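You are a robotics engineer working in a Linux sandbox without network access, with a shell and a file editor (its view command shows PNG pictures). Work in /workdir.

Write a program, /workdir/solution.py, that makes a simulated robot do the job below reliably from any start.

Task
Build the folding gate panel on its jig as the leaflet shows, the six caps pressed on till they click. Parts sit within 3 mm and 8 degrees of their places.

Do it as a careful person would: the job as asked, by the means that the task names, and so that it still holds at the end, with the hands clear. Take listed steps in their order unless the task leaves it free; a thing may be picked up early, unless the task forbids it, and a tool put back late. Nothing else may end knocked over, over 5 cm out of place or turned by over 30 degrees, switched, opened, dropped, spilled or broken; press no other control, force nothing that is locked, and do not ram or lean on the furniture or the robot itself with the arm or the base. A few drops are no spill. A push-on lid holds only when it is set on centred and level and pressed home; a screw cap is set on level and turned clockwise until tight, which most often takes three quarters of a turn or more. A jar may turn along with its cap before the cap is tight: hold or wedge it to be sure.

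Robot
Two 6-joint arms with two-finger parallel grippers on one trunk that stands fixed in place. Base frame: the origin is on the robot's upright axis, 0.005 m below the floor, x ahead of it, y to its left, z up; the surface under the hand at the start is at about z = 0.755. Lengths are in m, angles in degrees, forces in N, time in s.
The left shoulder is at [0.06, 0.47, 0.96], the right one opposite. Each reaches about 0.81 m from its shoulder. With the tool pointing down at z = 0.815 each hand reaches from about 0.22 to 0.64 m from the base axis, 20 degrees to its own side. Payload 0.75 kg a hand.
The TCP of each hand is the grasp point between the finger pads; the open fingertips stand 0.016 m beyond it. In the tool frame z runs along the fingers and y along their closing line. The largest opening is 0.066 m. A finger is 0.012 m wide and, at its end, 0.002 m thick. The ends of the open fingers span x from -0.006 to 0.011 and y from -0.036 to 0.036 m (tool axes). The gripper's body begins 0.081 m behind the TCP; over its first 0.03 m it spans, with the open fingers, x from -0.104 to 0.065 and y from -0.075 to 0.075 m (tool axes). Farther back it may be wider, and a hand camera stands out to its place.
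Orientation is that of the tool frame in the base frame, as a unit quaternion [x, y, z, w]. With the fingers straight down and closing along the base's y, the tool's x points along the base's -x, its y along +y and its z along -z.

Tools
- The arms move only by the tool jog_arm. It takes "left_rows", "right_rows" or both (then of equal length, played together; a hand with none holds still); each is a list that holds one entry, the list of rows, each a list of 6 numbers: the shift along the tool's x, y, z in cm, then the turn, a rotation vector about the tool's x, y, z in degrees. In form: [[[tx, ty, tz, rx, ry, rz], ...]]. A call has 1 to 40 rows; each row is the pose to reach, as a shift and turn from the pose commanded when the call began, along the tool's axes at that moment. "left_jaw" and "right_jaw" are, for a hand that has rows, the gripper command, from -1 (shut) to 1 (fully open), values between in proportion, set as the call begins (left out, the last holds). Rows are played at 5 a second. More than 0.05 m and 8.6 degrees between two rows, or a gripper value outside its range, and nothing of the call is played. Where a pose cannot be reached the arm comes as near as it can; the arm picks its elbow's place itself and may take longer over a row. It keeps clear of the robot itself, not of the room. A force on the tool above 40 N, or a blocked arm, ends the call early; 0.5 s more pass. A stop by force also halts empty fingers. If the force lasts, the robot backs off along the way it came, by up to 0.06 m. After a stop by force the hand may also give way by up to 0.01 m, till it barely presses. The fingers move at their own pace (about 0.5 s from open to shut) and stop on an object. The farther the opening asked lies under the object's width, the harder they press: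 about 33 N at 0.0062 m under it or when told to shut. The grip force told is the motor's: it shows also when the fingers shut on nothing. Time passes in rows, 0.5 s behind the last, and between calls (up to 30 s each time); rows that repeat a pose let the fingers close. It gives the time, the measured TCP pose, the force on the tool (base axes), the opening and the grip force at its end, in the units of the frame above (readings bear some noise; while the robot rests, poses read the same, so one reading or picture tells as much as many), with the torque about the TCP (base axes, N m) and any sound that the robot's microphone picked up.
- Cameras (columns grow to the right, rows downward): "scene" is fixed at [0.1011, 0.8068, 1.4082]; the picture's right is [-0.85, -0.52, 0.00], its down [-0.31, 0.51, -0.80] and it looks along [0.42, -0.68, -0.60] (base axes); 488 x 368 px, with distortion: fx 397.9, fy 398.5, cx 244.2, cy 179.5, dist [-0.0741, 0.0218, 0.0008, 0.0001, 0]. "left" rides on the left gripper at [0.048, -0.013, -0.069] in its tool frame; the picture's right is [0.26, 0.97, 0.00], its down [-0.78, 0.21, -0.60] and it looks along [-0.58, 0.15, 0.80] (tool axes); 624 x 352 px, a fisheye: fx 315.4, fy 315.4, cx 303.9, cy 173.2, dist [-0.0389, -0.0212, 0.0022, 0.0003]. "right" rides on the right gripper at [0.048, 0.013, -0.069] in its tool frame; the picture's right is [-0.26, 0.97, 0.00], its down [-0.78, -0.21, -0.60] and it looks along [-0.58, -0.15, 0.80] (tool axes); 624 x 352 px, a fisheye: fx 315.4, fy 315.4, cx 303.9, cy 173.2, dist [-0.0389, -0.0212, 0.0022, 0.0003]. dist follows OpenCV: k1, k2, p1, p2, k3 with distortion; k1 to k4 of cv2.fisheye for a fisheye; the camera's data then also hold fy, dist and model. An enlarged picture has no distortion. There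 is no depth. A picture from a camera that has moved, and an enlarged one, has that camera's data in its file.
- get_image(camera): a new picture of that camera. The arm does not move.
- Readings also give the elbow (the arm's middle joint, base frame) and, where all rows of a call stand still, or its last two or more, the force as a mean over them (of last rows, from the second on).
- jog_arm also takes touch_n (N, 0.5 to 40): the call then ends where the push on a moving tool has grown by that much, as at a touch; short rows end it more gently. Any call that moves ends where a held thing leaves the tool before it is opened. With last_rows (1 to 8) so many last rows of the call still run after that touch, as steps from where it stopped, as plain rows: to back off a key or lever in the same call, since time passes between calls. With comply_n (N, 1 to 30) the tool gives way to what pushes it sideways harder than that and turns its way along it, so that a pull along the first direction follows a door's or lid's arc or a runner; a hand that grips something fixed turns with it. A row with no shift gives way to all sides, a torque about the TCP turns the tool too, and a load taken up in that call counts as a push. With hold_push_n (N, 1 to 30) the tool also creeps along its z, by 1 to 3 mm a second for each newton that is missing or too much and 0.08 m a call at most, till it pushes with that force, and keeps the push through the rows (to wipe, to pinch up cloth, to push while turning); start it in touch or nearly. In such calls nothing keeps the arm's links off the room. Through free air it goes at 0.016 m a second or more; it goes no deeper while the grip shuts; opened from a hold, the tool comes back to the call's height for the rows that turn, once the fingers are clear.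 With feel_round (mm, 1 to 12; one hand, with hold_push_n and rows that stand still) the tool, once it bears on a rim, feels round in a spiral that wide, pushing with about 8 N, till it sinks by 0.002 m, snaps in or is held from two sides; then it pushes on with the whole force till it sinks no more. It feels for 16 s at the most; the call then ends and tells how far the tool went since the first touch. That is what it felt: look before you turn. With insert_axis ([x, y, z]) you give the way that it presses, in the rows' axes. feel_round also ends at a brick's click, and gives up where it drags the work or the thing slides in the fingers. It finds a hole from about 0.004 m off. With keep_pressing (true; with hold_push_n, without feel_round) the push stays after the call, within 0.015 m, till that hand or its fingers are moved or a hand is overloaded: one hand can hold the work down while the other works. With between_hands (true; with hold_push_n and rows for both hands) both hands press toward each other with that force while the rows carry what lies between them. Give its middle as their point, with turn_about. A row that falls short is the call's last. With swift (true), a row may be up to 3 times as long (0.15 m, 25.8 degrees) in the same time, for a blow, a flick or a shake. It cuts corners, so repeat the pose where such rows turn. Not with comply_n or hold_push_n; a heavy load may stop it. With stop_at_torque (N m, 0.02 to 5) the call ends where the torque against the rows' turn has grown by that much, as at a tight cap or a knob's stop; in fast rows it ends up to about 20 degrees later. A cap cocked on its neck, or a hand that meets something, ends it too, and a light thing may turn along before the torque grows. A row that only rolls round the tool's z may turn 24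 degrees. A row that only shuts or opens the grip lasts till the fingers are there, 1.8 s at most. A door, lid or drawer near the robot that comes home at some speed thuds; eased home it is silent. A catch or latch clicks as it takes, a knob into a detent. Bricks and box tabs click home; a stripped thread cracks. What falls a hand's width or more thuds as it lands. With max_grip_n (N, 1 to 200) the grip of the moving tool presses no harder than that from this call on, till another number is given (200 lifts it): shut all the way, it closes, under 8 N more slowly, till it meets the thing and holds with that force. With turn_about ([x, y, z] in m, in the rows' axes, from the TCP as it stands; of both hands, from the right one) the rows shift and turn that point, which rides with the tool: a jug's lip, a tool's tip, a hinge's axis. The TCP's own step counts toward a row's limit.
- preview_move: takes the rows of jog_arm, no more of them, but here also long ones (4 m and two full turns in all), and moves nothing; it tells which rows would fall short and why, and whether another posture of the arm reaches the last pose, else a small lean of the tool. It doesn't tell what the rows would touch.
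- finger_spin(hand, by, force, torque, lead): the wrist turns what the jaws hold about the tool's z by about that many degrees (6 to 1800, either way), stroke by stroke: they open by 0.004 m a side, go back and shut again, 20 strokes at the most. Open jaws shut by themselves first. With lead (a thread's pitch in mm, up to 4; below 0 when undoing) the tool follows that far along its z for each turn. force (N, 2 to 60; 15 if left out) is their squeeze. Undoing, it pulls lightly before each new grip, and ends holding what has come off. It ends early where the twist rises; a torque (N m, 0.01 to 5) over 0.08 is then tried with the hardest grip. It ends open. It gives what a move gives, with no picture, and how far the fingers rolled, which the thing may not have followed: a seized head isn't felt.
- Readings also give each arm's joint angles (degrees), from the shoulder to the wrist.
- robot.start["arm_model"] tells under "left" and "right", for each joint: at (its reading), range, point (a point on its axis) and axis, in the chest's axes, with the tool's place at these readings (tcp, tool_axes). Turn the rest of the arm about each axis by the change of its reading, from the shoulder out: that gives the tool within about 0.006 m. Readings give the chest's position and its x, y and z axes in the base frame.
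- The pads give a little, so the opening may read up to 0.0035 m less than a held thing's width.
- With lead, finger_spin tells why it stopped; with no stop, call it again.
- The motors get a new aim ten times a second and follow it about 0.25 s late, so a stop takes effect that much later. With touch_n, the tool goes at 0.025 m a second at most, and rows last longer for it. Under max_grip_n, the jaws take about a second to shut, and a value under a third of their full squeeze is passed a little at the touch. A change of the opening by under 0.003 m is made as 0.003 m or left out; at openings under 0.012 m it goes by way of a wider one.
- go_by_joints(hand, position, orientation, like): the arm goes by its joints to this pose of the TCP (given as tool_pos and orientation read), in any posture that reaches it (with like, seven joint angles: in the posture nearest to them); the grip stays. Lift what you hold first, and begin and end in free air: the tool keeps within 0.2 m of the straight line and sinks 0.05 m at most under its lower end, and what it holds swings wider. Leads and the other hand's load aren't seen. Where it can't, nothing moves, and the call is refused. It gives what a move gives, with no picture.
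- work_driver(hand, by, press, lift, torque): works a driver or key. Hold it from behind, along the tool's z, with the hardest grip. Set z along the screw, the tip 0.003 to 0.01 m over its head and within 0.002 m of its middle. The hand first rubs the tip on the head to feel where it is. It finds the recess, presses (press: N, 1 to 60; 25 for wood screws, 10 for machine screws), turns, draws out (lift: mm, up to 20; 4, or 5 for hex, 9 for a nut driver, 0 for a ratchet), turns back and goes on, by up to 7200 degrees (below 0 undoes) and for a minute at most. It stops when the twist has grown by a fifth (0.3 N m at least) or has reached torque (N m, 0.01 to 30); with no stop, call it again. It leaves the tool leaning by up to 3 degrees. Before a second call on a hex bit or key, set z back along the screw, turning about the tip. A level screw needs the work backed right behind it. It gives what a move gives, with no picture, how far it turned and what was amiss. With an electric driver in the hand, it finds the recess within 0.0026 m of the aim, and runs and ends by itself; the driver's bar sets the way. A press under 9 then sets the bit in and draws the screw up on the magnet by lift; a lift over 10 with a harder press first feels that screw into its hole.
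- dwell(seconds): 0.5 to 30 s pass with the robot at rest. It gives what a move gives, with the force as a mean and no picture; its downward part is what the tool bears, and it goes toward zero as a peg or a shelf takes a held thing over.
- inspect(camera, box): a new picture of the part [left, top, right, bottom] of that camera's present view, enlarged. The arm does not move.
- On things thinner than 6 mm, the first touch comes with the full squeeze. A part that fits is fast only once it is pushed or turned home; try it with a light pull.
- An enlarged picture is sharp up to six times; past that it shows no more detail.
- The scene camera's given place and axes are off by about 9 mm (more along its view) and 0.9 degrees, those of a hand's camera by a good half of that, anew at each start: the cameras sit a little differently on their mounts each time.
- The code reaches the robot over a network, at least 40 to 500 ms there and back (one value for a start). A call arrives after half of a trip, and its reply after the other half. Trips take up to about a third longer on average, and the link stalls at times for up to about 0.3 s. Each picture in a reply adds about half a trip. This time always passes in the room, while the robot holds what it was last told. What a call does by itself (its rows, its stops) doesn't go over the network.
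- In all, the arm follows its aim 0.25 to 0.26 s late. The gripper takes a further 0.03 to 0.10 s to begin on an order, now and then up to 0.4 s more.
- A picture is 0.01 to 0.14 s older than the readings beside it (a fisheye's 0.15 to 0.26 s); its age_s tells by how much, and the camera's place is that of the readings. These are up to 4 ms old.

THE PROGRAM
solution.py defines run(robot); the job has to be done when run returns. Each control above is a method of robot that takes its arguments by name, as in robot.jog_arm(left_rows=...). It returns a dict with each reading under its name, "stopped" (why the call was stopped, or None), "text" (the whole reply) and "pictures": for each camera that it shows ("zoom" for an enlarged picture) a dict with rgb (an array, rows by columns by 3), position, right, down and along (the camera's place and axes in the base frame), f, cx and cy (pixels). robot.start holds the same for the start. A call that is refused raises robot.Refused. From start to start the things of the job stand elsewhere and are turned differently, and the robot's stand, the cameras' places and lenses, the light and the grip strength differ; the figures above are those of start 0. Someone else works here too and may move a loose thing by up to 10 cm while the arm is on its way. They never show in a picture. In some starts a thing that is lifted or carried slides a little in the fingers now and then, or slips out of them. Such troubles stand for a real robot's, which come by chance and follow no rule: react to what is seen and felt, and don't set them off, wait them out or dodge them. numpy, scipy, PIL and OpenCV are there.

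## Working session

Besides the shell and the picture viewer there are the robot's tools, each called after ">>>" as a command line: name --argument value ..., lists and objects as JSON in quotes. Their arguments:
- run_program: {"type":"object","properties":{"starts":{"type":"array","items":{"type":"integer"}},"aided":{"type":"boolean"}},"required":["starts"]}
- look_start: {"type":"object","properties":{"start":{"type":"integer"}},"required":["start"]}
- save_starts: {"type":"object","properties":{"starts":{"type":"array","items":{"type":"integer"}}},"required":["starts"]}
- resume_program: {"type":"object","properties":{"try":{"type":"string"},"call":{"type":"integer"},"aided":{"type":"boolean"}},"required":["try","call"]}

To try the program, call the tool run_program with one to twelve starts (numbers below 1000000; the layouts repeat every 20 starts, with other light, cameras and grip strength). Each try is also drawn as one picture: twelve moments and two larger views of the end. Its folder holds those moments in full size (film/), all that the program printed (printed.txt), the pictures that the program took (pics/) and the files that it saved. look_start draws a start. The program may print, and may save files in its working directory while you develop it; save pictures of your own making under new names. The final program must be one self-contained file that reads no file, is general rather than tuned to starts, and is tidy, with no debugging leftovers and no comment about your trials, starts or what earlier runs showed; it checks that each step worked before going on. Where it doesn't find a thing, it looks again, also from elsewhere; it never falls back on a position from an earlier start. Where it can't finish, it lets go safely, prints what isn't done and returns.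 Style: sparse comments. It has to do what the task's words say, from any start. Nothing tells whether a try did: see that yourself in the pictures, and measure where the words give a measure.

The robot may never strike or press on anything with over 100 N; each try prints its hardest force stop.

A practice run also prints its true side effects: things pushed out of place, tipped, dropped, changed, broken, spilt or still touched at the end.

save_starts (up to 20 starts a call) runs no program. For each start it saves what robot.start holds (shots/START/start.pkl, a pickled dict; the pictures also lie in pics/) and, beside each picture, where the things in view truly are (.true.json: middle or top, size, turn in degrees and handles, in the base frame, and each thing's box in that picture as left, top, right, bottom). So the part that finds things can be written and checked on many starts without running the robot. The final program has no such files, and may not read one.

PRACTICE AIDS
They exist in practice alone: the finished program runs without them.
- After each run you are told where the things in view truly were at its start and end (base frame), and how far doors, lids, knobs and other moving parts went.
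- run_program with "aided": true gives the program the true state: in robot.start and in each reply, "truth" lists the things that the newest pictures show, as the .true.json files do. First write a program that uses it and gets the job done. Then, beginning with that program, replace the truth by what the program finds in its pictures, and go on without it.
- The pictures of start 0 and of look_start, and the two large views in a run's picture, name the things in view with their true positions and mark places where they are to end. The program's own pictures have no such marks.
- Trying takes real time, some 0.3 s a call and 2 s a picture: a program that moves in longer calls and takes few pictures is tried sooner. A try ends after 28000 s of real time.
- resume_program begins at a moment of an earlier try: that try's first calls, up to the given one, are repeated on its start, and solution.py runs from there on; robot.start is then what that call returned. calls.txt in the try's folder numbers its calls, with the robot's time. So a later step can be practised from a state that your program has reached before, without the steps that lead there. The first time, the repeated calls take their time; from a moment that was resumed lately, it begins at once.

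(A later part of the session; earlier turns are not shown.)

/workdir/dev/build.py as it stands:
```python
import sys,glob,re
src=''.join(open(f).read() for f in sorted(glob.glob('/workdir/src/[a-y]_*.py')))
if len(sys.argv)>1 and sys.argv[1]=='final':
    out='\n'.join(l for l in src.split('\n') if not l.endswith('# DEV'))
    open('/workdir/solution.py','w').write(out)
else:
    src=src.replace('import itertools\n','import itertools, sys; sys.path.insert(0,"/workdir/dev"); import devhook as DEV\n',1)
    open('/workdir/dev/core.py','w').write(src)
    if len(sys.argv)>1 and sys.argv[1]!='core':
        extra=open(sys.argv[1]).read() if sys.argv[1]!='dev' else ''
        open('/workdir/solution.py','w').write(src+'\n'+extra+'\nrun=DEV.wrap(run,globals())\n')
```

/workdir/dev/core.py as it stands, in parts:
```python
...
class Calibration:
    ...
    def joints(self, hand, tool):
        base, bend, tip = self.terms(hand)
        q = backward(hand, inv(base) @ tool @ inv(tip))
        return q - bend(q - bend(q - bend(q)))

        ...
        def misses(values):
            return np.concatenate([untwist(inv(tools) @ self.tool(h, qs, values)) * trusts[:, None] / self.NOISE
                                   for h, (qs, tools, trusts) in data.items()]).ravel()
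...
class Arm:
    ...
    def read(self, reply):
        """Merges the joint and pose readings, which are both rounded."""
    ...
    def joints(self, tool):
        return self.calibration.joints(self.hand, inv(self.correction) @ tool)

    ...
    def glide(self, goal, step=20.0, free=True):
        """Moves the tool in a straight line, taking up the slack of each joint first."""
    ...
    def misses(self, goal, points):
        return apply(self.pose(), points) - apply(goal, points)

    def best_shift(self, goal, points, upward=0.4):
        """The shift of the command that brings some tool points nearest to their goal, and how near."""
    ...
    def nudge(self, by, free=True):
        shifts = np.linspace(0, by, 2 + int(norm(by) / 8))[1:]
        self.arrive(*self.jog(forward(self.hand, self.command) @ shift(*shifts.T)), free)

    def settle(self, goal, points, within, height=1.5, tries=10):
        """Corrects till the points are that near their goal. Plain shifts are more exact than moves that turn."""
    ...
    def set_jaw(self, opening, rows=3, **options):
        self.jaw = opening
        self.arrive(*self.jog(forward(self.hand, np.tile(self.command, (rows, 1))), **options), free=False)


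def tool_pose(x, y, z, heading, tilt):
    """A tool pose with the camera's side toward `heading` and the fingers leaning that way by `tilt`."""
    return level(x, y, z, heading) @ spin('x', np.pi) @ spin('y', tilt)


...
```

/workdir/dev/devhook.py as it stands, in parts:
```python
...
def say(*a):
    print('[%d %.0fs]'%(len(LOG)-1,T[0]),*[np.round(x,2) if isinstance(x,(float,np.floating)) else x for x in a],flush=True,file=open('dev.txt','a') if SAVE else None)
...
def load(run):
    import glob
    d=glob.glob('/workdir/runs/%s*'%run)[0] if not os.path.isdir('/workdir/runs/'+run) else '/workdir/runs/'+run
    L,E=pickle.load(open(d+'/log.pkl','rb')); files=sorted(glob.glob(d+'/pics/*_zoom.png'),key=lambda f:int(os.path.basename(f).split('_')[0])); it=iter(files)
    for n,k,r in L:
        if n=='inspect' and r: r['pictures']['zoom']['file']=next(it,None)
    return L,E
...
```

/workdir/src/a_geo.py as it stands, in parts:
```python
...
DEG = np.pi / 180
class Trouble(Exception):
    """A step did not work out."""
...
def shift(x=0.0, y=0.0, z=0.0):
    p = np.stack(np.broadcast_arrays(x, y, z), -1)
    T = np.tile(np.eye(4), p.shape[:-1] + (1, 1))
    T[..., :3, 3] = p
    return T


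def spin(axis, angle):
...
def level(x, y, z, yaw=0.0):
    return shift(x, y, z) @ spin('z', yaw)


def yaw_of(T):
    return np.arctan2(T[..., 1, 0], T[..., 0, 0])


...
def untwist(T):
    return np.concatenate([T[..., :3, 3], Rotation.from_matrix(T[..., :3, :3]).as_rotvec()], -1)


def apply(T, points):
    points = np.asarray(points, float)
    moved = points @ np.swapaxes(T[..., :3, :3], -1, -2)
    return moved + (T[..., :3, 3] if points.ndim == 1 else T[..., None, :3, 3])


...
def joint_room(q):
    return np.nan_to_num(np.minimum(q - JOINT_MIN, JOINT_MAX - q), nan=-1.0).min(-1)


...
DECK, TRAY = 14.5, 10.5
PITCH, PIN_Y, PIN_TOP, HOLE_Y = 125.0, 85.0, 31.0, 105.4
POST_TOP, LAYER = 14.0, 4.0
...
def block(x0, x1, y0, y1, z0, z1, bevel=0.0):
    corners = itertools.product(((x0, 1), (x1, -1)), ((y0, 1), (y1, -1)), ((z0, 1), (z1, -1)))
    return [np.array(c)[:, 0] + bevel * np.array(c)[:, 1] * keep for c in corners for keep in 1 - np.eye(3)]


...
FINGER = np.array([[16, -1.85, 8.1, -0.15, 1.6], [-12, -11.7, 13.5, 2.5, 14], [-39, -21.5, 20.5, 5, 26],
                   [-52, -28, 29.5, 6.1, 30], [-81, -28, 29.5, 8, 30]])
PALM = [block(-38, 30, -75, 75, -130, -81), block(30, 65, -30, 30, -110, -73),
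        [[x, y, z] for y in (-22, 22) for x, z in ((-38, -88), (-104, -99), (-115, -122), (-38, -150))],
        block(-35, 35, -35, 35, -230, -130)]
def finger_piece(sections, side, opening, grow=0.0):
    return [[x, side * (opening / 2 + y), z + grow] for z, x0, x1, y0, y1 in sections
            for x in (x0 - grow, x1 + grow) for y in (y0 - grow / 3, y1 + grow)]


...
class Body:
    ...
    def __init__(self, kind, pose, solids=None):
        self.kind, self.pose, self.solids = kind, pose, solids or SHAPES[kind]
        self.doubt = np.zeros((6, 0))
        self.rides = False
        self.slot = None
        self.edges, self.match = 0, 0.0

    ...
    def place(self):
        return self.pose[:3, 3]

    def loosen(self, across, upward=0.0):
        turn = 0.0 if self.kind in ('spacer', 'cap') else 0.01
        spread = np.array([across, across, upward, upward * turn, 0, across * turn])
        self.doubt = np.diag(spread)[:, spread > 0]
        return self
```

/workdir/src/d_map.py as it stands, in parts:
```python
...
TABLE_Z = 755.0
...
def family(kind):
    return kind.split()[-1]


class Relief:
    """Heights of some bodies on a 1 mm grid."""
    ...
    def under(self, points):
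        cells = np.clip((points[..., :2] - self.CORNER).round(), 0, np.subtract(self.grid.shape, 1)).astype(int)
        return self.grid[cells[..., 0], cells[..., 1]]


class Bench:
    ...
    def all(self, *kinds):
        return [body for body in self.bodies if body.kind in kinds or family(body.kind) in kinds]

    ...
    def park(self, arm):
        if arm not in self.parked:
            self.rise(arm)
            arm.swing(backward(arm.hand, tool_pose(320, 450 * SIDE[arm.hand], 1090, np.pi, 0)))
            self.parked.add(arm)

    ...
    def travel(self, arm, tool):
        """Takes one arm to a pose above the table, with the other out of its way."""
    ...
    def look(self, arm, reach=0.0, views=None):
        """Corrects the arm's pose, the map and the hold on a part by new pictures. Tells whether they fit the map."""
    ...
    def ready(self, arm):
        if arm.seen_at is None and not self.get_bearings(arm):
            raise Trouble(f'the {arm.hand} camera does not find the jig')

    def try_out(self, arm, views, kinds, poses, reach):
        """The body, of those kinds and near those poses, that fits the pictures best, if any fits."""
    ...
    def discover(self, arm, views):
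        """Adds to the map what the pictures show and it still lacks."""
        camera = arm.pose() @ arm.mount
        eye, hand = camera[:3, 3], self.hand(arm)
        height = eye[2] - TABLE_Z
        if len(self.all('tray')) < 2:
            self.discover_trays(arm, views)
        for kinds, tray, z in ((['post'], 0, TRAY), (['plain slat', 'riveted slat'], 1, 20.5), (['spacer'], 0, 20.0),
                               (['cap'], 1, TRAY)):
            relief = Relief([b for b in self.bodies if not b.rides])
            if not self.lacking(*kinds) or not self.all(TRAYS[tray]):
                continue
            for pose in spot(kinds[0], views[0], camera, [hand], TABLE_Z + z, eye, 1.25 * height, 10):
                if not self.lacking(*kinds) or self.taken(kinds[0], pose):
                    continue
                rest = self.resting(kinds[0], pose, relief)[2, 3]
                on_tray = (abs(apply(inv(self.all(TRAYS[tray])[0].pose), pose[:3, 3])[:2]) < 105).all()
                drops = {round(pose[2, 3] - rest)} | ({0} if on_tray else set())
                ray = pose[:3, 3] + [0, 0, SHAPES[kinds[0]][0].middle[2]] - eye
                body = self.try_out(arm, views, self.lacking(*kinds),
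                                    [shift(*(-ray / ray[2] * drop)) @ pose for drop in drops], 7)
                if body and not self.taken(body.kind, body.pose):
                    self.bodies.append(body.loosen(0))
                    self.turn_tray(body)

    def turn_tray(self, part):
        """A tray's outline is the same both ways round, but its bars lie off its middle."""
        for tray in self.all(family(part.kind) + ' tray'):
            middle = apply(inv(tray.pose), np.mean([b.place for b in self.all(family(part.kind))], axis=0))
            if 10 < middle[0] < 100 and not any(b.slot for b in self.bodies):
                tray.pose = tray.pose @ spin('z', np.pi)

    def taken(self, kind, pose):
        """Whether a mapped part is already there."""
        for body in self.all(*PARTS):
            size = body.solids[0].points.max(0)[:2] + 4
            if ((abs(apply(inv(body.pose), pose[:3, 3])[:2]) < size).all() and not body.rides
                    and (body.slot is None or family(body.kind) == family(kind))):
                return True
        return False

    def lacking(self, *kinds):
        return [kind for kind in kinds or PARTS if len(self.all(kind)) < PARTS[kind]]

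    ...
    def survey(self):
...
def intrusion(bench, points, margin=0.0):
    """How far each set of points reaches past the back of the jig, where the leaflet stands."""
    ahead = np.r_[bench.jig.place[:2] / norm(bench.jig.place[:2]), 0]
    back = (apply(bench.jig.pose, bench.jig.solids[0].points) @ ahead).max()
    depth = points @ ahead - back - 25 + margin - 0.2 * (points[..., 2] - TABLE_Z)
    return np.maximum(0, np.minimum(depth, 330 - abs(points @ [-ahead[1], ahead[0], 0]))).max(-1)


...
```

```bash
cd /workdir/src; python - <<'E'
s=open('d_map.py').read()
a=s.index("    def turn_tray(");b=s.index("    def taken(")
s=s[:a]+'''    def orient_tray(self, arm, views, kind):
        """A tray's outline is much the same every way round, but its bars lie lengthways and off its middle."""
        bars = self.all(family(kind))
        for tray in self.all(family(kind) + ' tray'):
            row = level(*np.mean([b.place[:2] for b in bars], axis=0), TABLE_Z, yaw_of(bars[0].pose))
            self.bodies.remove(tray)
            poses = [row @ spin('z', angle) @ shift(31.5) for angle in (0, np.pi)]
            self.bodies.append((self.try_out(arm, views, [tray.kind], poses, 8) or tray).loosen(0))

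'''+s[b:]
s=s.replace("                    self.turn_tray(body)\n","                    if not self.lacking(*kinds):\n                        self.orient_tray(arm, views, body.kind)\n")
open('d_map.py','w').write(s)
E
cat > e_plan.py <<'E'


# ---------------------------------------------------------------- planning

OPEN, WIDTH = 28.0, 16.0
TILTS = np.array([-50, -40, -30, -20, -10, 0, 10, 20, 27, 35, 40, 45]) * DEG
# The fingers' lowest corner over the foot of a part: as liked, and at most.
DEPTH = {'post': (3.0, 7.0), 'slat': (-4.0, 0.8), 'spacer': (-3.0, 0.8), 'cap': (3.0, 6.0)}
MOST_DROP = {'post': 0.5, 'slat': 7.0, 'spacer': 7.0, 'cap': 0.5}


def is_bar(kind):
    return family(kind) in ('post', 'slat')


def raised(pose, height):
    return shift(z=height) @ pose


def hand_cloud():
    clouds = []
    for side, opening in itertools.product((-1, 1), (WIDTH + 1, OPEN)):
        rings = np.reshape(finger_piece(FINGER, side, opening), (-1, 4, 3))
        clouds += [np.linspace(rings[0], rings[1], 7), np.linspace(rings[1], rings[2], 3), rings[3:],
                   (rings[0] + rings[0, ::-1]) / 2]
    for solid in (Solid(points, UNSEEN) for points in PALM):
        clouds.append(np.linspace(solid.points[solid.edges[:, 0]], solid.points[solid.edges[:, 1]], 7))
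    return np.unique(np.concatenate([c.reshape(-1, 3) for c in clouds]).round(1), axis=0)


HAND = hand_cloud()


def grips(kind):
    """Rows of tilt, offset along the part, and cost."""
    offsets = (0, -15, 15, -30, 30, -45, 45, -60, 60) if is_bar(kind) else (0,)
    return np.array([(tilt, offset, (abs(tilt - 30 * DEG) / (25 * DEG)) ** 1.5 + (offset / 30) ** 2)
                     for tilt in TILTS for offset in offsets])


def grasp(kind, tilt, offset):
    """The tool's pose in the axes of a part."""
    tool = tool_pose(0, offset, 0, 90 * DEG, tilt)
    corners = apply(tool, [[FINGER[0, 1], 0, 16], [FINGER[0, 2], 0, 16]])
    ahead = (3.1 - 4 * np.sin(2 * tilt)) * np.cos(tilt) + 16 * np.sin(tilt)
    return shift(0, -ahead, DEPTH[family(kind)][0] - corners[..., 2].min(-1)) @ tool


def stances(kind):
    """The ways in which a part can be turned and still be the same; a bar may also roll a little."""
    if is_bar(kind):
        yaw, roll = np.repeat([0, np.pi], 3), np.tile([0, -4 * DEG, 4 * DEG], 2)
        return spin('z', yaw) @ spin('y', roll), 20 * abs(roll)
    return spin('z', np.arange(0, 360, 10) * DEG), np.zeros(36)


def rate(bench, arm, tools, relief, most_lift):
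    """The cost of working at these tool poses, and how far each must be raised to clear what lies there."""
    q = arm.joints(tools)
    room = np.minimum(joint_room(q), joint_room(arm.joints(raised(tools, 45.0))) + 3 * DEG)
    cost, lift, near = np.full(room.shape, np.inf), np.zeros(room.shape), room > 0
    if near.any():
        q, points = q[near] / DEG, apply(tools[near], HAND)
        margin = np.clip(0.7 + 0.1 * (10 - HAND[:, 2]), 0.7, 7)
        lift[near] = np.maximum(0, (relief.under(points) + margin - points[..., 2]).max(-1))
        cost[near] = (np.exp(-room[near] / (3 * DEG)) + (np.maximum(0, -q[:, 2] - 25) / 30) ** 2
                      + (np.maximum(0, 30 - q[:, 4]) / 12) ** 2 + 0.1 * lift[near] + 0.3 * intrusion(bench, points))
    cost[lift > most_lift] = np.inf
    return cost, lift


def options(bench, arm, kind, pose, relief, taking, chosen=None):
    """For each grip, the cost and the tool pose of the best way to take a part at a pose or to put it there."""
    tilt, offset, _ = (grips(kind) if chosen is None else chosen[None]).T
    turns, extra = stances(kind)
    tools = pose @ turns @ grasp(kind, tilt, offset)[:, None]
    most = np.ptp(DEPTH[family(kind)]) if taking else MOST_DROP[family(kind)]
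    cost, lift = rate(bench, arm, tools, relief, most)
    best = np.arange(len(tools)), (cost + extra).argmin(1)
    return (cost + extra)[best], raised(tools[best], lift[best])


def rests(bench, part):
    """Poses on the jig where a part can lie level for a while, to be taken anew."""
    others = [b for b in bench.bodies if b is not part]
    exact, wide = Relief(others), Relief(others, 14)
    half = part.solids[0].points[:, 1].max()
    line = np.linspace(-half, half, 57) if is_bar(part.kind) else np.zeros(1)
    poses = []
    for x, y, yaw in itertools.product(np.linspace(-125, 125, 9), np.linspace(-105, 105, 7),
                                       np.arange(0, 180, 22.5 if is_bar(part.kind) else 180) * DEG):
        pose = bench.jig.pose @ level(x, y, 0, yaw)
        points = apply(pose, np.outer(line, [0, 1, 0]))
        heights = exact.under(points)
        top = wide.under(points).max()
        borne = line[heights > top - 0.5]
        flat = top < TABLE_Z + DECK + 1
        if len(borne) and (flat or family(part.kind) == 'slat' and TABLE_Z + 25 < top < TABLE_Z + DECK + 23) and (
                not is_bar(part.kind) or borne.min() < -40 and borne.max() > 40):
            poses.append(raised(pose, top - TABLE_Z))
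    return poses


def plan(bench, parts, goal):
    """The next carry toward a goal: (part, arm, grip, where to lay it down on the way or None)."""
    plans = []
    for part in parts:
        relief = Relief([b for b in bench.bodies if b is not part], 2)
        kinds = grips(part.kind)

        def costs(pose, taking):
            return np.array([options(bench, arm, part.kind, pose, relief, taking)[0] for arm in bench.arms])
        take = costs(part.pose, True) + kinds[:, 2] + part.failures
        plans.append((take + costs(goal, False), take, part))
    total, _, part = min(plans, key=lambda p: p[0].min())
    cost, rest = total.min(), None
    if cost > RELAY:
        _, take, other = min(plans, key=lambda p: p[1].min())
        relief = Relief([b for b in bench.bodies if b is not other], 2)
        put = costs(goal, False) + kinds[:, 2]
        for pose in rests(bench, other):
            first = take + costs(pose, False)
            if first.min() + put.min() + RELAY < cost:
                both = first.min() + (costs(pose, True) + put).min() + RELAY + other.rested * RELAY
                if both < cost:
                    cost, total, part, rest = both, first, other, pose
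    if not np.isfinite(cost):
        raise Trouble(f'no arm can bring a {part.kind} to its place')
    arm, grip = np.unravel_index(total.argmin(), total.shape)
    DEV.say('PLAN', part.kind, bench.arms[arm].hand, 'tilt %.0f off %.0f cost %.1f' % (kinds[grip, 0] / DEG, kinds[grip, 1], cost), '' if rest is None else 'rest %s' % untwist(inv(bench.jig.pose) @ rest)[[0, 1, 2, 5]])  # DEV
    return part, bench.arms[arm], kinds[grip], rest
E
sed -i 's/^OPEN, WIDTH = 28.0, 16.0/OPEN, WIDTH = 28.0, 16.0\nRELAY = 3.0/' e_plan.py
sed -i 's/        self.slot = None/        self.slot = None\n        self.failures = self.rested = 0/' a_geo.py
cat > f_task.py <<'E'


# ---------------------------------------------------------------- the job

class Slot:
    """A place in the panel: a nest for a post, or the pins (post, end) that a part goes on."""

    def __init__(self, kind, height, *pins):
        self.kind, self.height, self.pins, self.part = kind, height, pins, None


def leaflet():
    lower, upper = POST_TOP, POST_TOP + LAYER
    return [[Slot('post', 0.0, (post, 0)) for post in (-1, 1, 0)],
            [Slot('spacer', lower, pin) for pin in ((-1, 1), (1, -1))],
            [Slot('riveted slat', lower, (post, -1), (post + 1, 1)) for post in (-1, 0)],
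            [Slot('plain slat', upper, (post, 1), (post + 1, -1)) for post in (-1, 0)],
            [Slot('spacer', upper, pin) for pin in ((-1, -1), (1, 1))],
            [Slot('cap', upper + LAYER, pin) for pin in itertools.product((-1, 0, 1), (-1, 1))]]


def key_points(kind):
    return np.array([[0, -HOLE_Y, 0], [0, HOLE_Y, 0]] if is_bar(kind) else [[0.0, 0, 0]])


class Job(Bench):
    def __init__(self, robot):
        super().__init__(robot)
        self.steps = leaflet()

    def pin(self, post, end):
        """The foot of the post under a pin."""
        body = next(slot.part for slot in self.steps[0] if slot.pins[0][0] == post)
        return max(apply(body.pose, [[0, -PIN_Y, 0], [0, PIN_Y, 0]]), key=lambda p: end * p @ self.jig.pose[:3, 1])

    def seat(self, slot):
        if slot.kind == 'post':
            return self.jig.pose @ shift(PITCH * slot.pins[0][0], 0, DECK)
        pins = np.array([self.pin(*pin) for pin in slot.pins])
        along = pins[-1] - pins[0]
        return level(*pins.mean(0)[:2], TABLE_Z + DECK + slot.height, np.arctan2(-along[0], along[1]))

    def look_at_load(self, arm, slip):
        """Looks, allowing for the held part to have slid, or swung about the fingertips."""
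        part = arm.held
        tips = apply(inv(arm.hold), [3, 0, 14])
        turns = np.diag([0.02, 0.02, 0.005]) if is_bar(part.kind) else np.diag([0.02, 0.01, 0.0])
        part.doubt = slip * np.block([[np.diag([0.6, 1.0, 0.4]), np.cross(tips, turns).T], [np.zeros((3, 3)), turns]])
        before = arm.hold  # DEV
        good = self.look(arm, 3 * slip)
        DEV.say('  load match %.2f/%.0f w %.0f' % (part.match, part.edges, arm.opening), 'slip', untwist(inv(before) @ arm.hold) / [1, 1, 1, DEG, DEG, DEG])  # DEV
        return good

    def take(self, part, arm, grip):
        self.ready(arm)
        relief = Relief([b for b in self.bodies if b is not part], 2)
        tool = options(self, arm, part.kind, part.pose, relief, True, grip)[1][0]
        where = inv(part.pose) @ tool
        self.travel(arm, self.above(arm, tool, 70))
        if arm.jaw < 45:
            arm.set_jaw(50.0, rows=1)
        part.loosen(4)
        if not self.look(arm, 8) or part.match < 0.45:
            raise Trouble(f'the {part.kind} is not where it was')
        tips = np.array([[3.0, 0, 16]])
        clear = part.solids[0].points[:, 2].max() - apply(where, HAND)[:, 2].min() + 7
        arm.jaw = OPEN
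        arm.glide(raised(part.pose @ where, clear), 12)
        part.loosen(2)
        if not self.look(arm, 4) or part.match < 0.45:
            raise Trouble(f'the {part.kind} is not where it was')
        arm.settle(raised(part.pose @ where, clear), tips, 2.5, 4)
        arm.glide(raised(part.pose @ where, 1.5), 6)
        arm.settle(part.pose @ where, tips, 1.0, 0.8, tries=5)
        DEV.say('TAKE miss', apply(inv(part.pose @ where) @ arm.pose(), tips) - tips, arm.misses(part.pose @ where, tips))  # DEV
        arm.hold = inv(arm.pose()) @ part.pose
        arm.set_jaw(0.0)
        DEV.say('  grip', arm.opening, arm.reply[arm.hand + '_grip_force'], arm.misses(part.pose @ where, tips))  # DEV
        if not 10 < arm.opening < 19:
            raise Trouble(f'the fingers missed the {part.kind}')
        arm.held, part.rides = part, True
        arm.glide(raised(arm.pose(), 40.0), 8)
        self.look_at_load(arm, 2)

    def above(self, arm, tool, height):
        heights = np.arange(height, 25, -5.0)
        tools = raised(tool, heights)
        return tools[np.minimum(joint_room(arm.joints(tools)), 0).argmax()]

    def put(self, arm, seat, mouth):
        """Brings the held part to its seat, which begins to guide it `mouth` mm higher up."""
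        part = arm.held
        relief = Relief([b for b in self.bodies if b is not part], 2)
        turns, extra = stances(part.kind)
        tools = seat() @ turns @ inv(arm.hold)
        cost, lift = rate(self, arm, tools, relief, MOST_DROP[family(part.kind)] + 4)
        best = np.argmin(cost + extra + 0.1 * np.nan_to_num(abs(arm.joints(tools) - arm.q).max(1)))

        def goal(height):
            return raised(seat() @ turns[best] @ inv(arm.hold), height), apply(arm.hold, key_points(part.kind))
        self.travel(arm, self.above(arm, goal(0.0)[0], 70))
        self.look_at_load(arm, 1.5)
        arm.glide(goal(mouth + 5)[0], 12)
        self.look_at_load(arm, 1)
        DEV.say('HOVER', arm.misses(*goal(mouth + 3)).ravel())  # DEV
        arm.settle(*goal(mouth + 3), 0.7)
        DEV.say('SETTLED', arm.misses(*goal(mouth + 3)).ravel())  # DEV
        self.look_at_load(arm, 1)
        DEV.say('SEEN', arm.misses(*goal(mouth + 3)).ravel())  # DEV
        for height in np.linspace(mouth + 3, lift[best], 4)[1:]:
            arm.nudge(arm.best_shift(*goal(height))[0], free=False)
            DEV.say('DOWN', height, arm.misses(*goal(height)).ravel(), arm.reply[arm.hand + '_wrist_force'])  # DEV
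        self.look_at_load(arm, 1)
        DEV.say('SEEN', arm.misses(*goal(height)).ravel())  # DEV
        if part.kind == 'cap' and mouth:
            for _ in range(8):
                arm.nudge(arm.pose()[2, :3] * -4, free=False)
                DEV.say('PRESS', arm.misses(*goal(0.0)).ravel(), arm.reply[arm.hand + '_wrist_force'], arm.opening)  # DEV
            self.look_at_load(arm, 1)
            arm.nudge(arm.pose()[2, :3] * 32, free=False)
        arm.set_jaw(OPEN)
        arm.held, part.rides, part.pose = None, False, seat()
        arm.glide(raised(arm.pose(), 45.0), 8)
        arm.set_jaw(50.0, rows=1)
        part.loosen(2)
        self.look(arm, 5)
        DEV.say('PUT', part.match, part.edges, untwist(inv(seat()) @ part.pose) / [1, 1, 1, DEG, DEG, DEG])  # DEV

    def fill(self, slot):
        while not slot.part:
            DEV.checkpoint(self)  # DEV
            part, arm, grip, rest = plan(self, [b for b in self.all(slot.kind) if not b.slot], self.seat(slot))
            self.take(part, arm, grip)
            if rest is None:
                self.put(arm, lambda: self.seat(slot), (21 - DECK if slot.kind == 'post' else PIN_TOP) - slot.height)
                slot.part, part.slot = part, slot
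            else:
                part.rested += 1
                self.put(arm, lambda: rest, 0.0)

    def build(self):
        for step in self.steps:
            for slot in step:
                self.fill(slot)


def run(robot):
    job = Job(robot)
    job.survey()
    job.build()
    for arm in job.arms:
        job.park(arm)
E
cd ..; cat >> dev/devhook.py <<'E'
def checkpoint(job):
    if not SAVE: return
    os.makedirs('cp',exist_ok=True)
    class P(pickle.Pickler):
        def persistent_id(s,o):
            if isinstance(o,Proxy): return 'robot'
            if isinstance(o,type) and G.get(o.__name__) is o and o.__name__ not in('Rotation',): return o.__name__
    P(open('cp/%d.pkl'%(len(LOG)-1+BASE[0]),'wb')).dump(job)
BASE=[0]
def restore(fn,g,robot=None):
    class U(pickle.Unpickler):
        def persistent_load(s,p): return robot if p=='robot' else g[p]
    job=U(open(fn,'rb')).load(); BASE[0]=int(os.path.basename(fn)[:-4])
    for b in job.bodies: b.solids=g['SHAPES'][b.kind]
    return job
E
python dev/build.py dev
```

```text
(no output)
```

>>> run_program --starts '[19]' --aided true

```text
start 19: the program ran to its end; ended at 375 s after 341 calls; force stops 0; side effects: gt under0 is still touched; picture: runs/017_start19/film.png
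truly, at the start (base frame, m): gate jig middle [0.453, 0.021, 0.754], turned -85.0 degrees; gate post middle [0.414, 0.303, 0.77], turned -74.0 degrees; gate post middle [0.401, 0.349, 0.77], turned -74.0 degrees; gate post middle [0.388, 0.396, 0.77], turned -74.0 degrees; riveted slat middle [0.454, -0.229, 0.77], turned -85.0 degrees; plain slat middle [0.451, -0.188, 0.767], turned -85.0 degrees; riveted slat middle [0.461, -0.31, 0.77], turned -85.0 degrees; plain slat middle [0.458, -0.27, 0.767], turned -85.0 degrees; brass spacer middle [0.343, 0.221, 0.766], turned -74.0 degrees; brass spacer middle [0.401, 0.237, 0.766], turned -74.0 degrees; brass spacer middle [0.459, 0.254, 0.766], turned -74.0 degrees; brass spacer middle [0.516, 0.27, 0.766], turned -74.0 degrees; press cap middle [0.518, -0.37, 0.762], turned -85.0 degrees; press cap middle [0.323, -0.323, 0.751], turned 24.0 degrees; press cap middle [0.445, -0.368, 0.762], turned 5.0 degrees; press cap middle [0.487, -0.364, 0.762], turned 5.0 degrees
truly, at the end (base frame, m): gate jig middle [0.453, 0.021, 0.754], turned -85.0 degrees; gate post middle [0.452, 0.03, 0.774], turned 95.0 degrees; gate post middle [0.443, 0.145, 0.773], turned 95.0 degrees; gate post middle [0.464, -0.103, 0.773], turned -85.0 degrees; riveted slat middle [0.482, -0.215, 1.096], turned -88.0 degrees; plain slat middle [0.451, -0.188, 0.767], turned -85.0 degrees; riveted slat middle [0.46, -0.038, 0.789], turned 59.0 degrees; plain slat middle [0.458, -0.27, 0.767], turned -85.0 degrees; brass spacer middle [0.528, 0.153, 0.774], turned -25.0 degrees; brass spacer middle [0.401, 0.237, 0.766], turned -74.0 degrees; brass spacer middle [0.458, 0.253, 0.766], turned -74.0 degrees; press cap middle [0.518, -0.37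, 0.762], turned -85.0 degrees; press cap middle [0.323, -0.323, 0.751], turned 24.0 degrees; press cap middle [0.445, -0.368, 0.762], turned 5.0 degrees; press cap middle [0.487, -0.364, 0.762], turned 5.0 degrees; press cap middle [0.411, -0.373, 0.762], turned -18.0 degrees
ion.py", line 1280, in run
    job.build()
    ~~~~~~~~~^^
  File "solution.py", line 1274, in build
    self.fill(slot)
    ~~~~~~~~~^^^^^^
  File "solution.py", line 1269, in fill
    self.put(arm, lambda: rest, 0.0)
    ~~~~~~~~^^^^^^^^^^^^^^^^^^^^^^^^
  File "solution.py", line 1231, in put
    self.travel(arm, self.above(arm, goal(0.0)[0], 70))
    ~~~~~~~~~~~^^^^^^^^^^^^^^^^^^^^^^^^^^^^^^^^^^^^^^^^
  File "solution.py", line 768, in travel
    arm.swing(stop)
    ~~~~~~~~~^^^^^^
  File "solution.py", line 599, in swing
    raise Trouble(f'the {self.hand} arm cannot get there: {refusal}') from None
<run_path>.Trouble: the right arm cannot get there: it found no way there; nothing moved

real 448 s cpu 30 s
```

```bash
cd /workdir && ls runs && wc -l src/* dev/*.py
```

```text
002_start19
003_start19
004_start19
005_start10
005_start19
006_start19
007_start19
008_start10
008_start19
009_start19
010_start19
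011_start19
012_start19
013_start19
014_start19
015_start19
016_start19
017_start19
   234 src/a_geo.py
   221 src/b_vis.py
   238 src/c_arm.py
   305 src/d_map.py
   132 src/e_plan.py
   152 src/f_task.py
    11 dev/build.py
    66 dev/bundle0.py
  1282 dev/core.py
    64 dev/devhook.py
    33 dev/geo0.py
    74 dev/kin0.py
    28 dev/offline.py
    29 dev/plot.py
    11 dev/show.py
   135 dev/vis0.py
  3015 total
```

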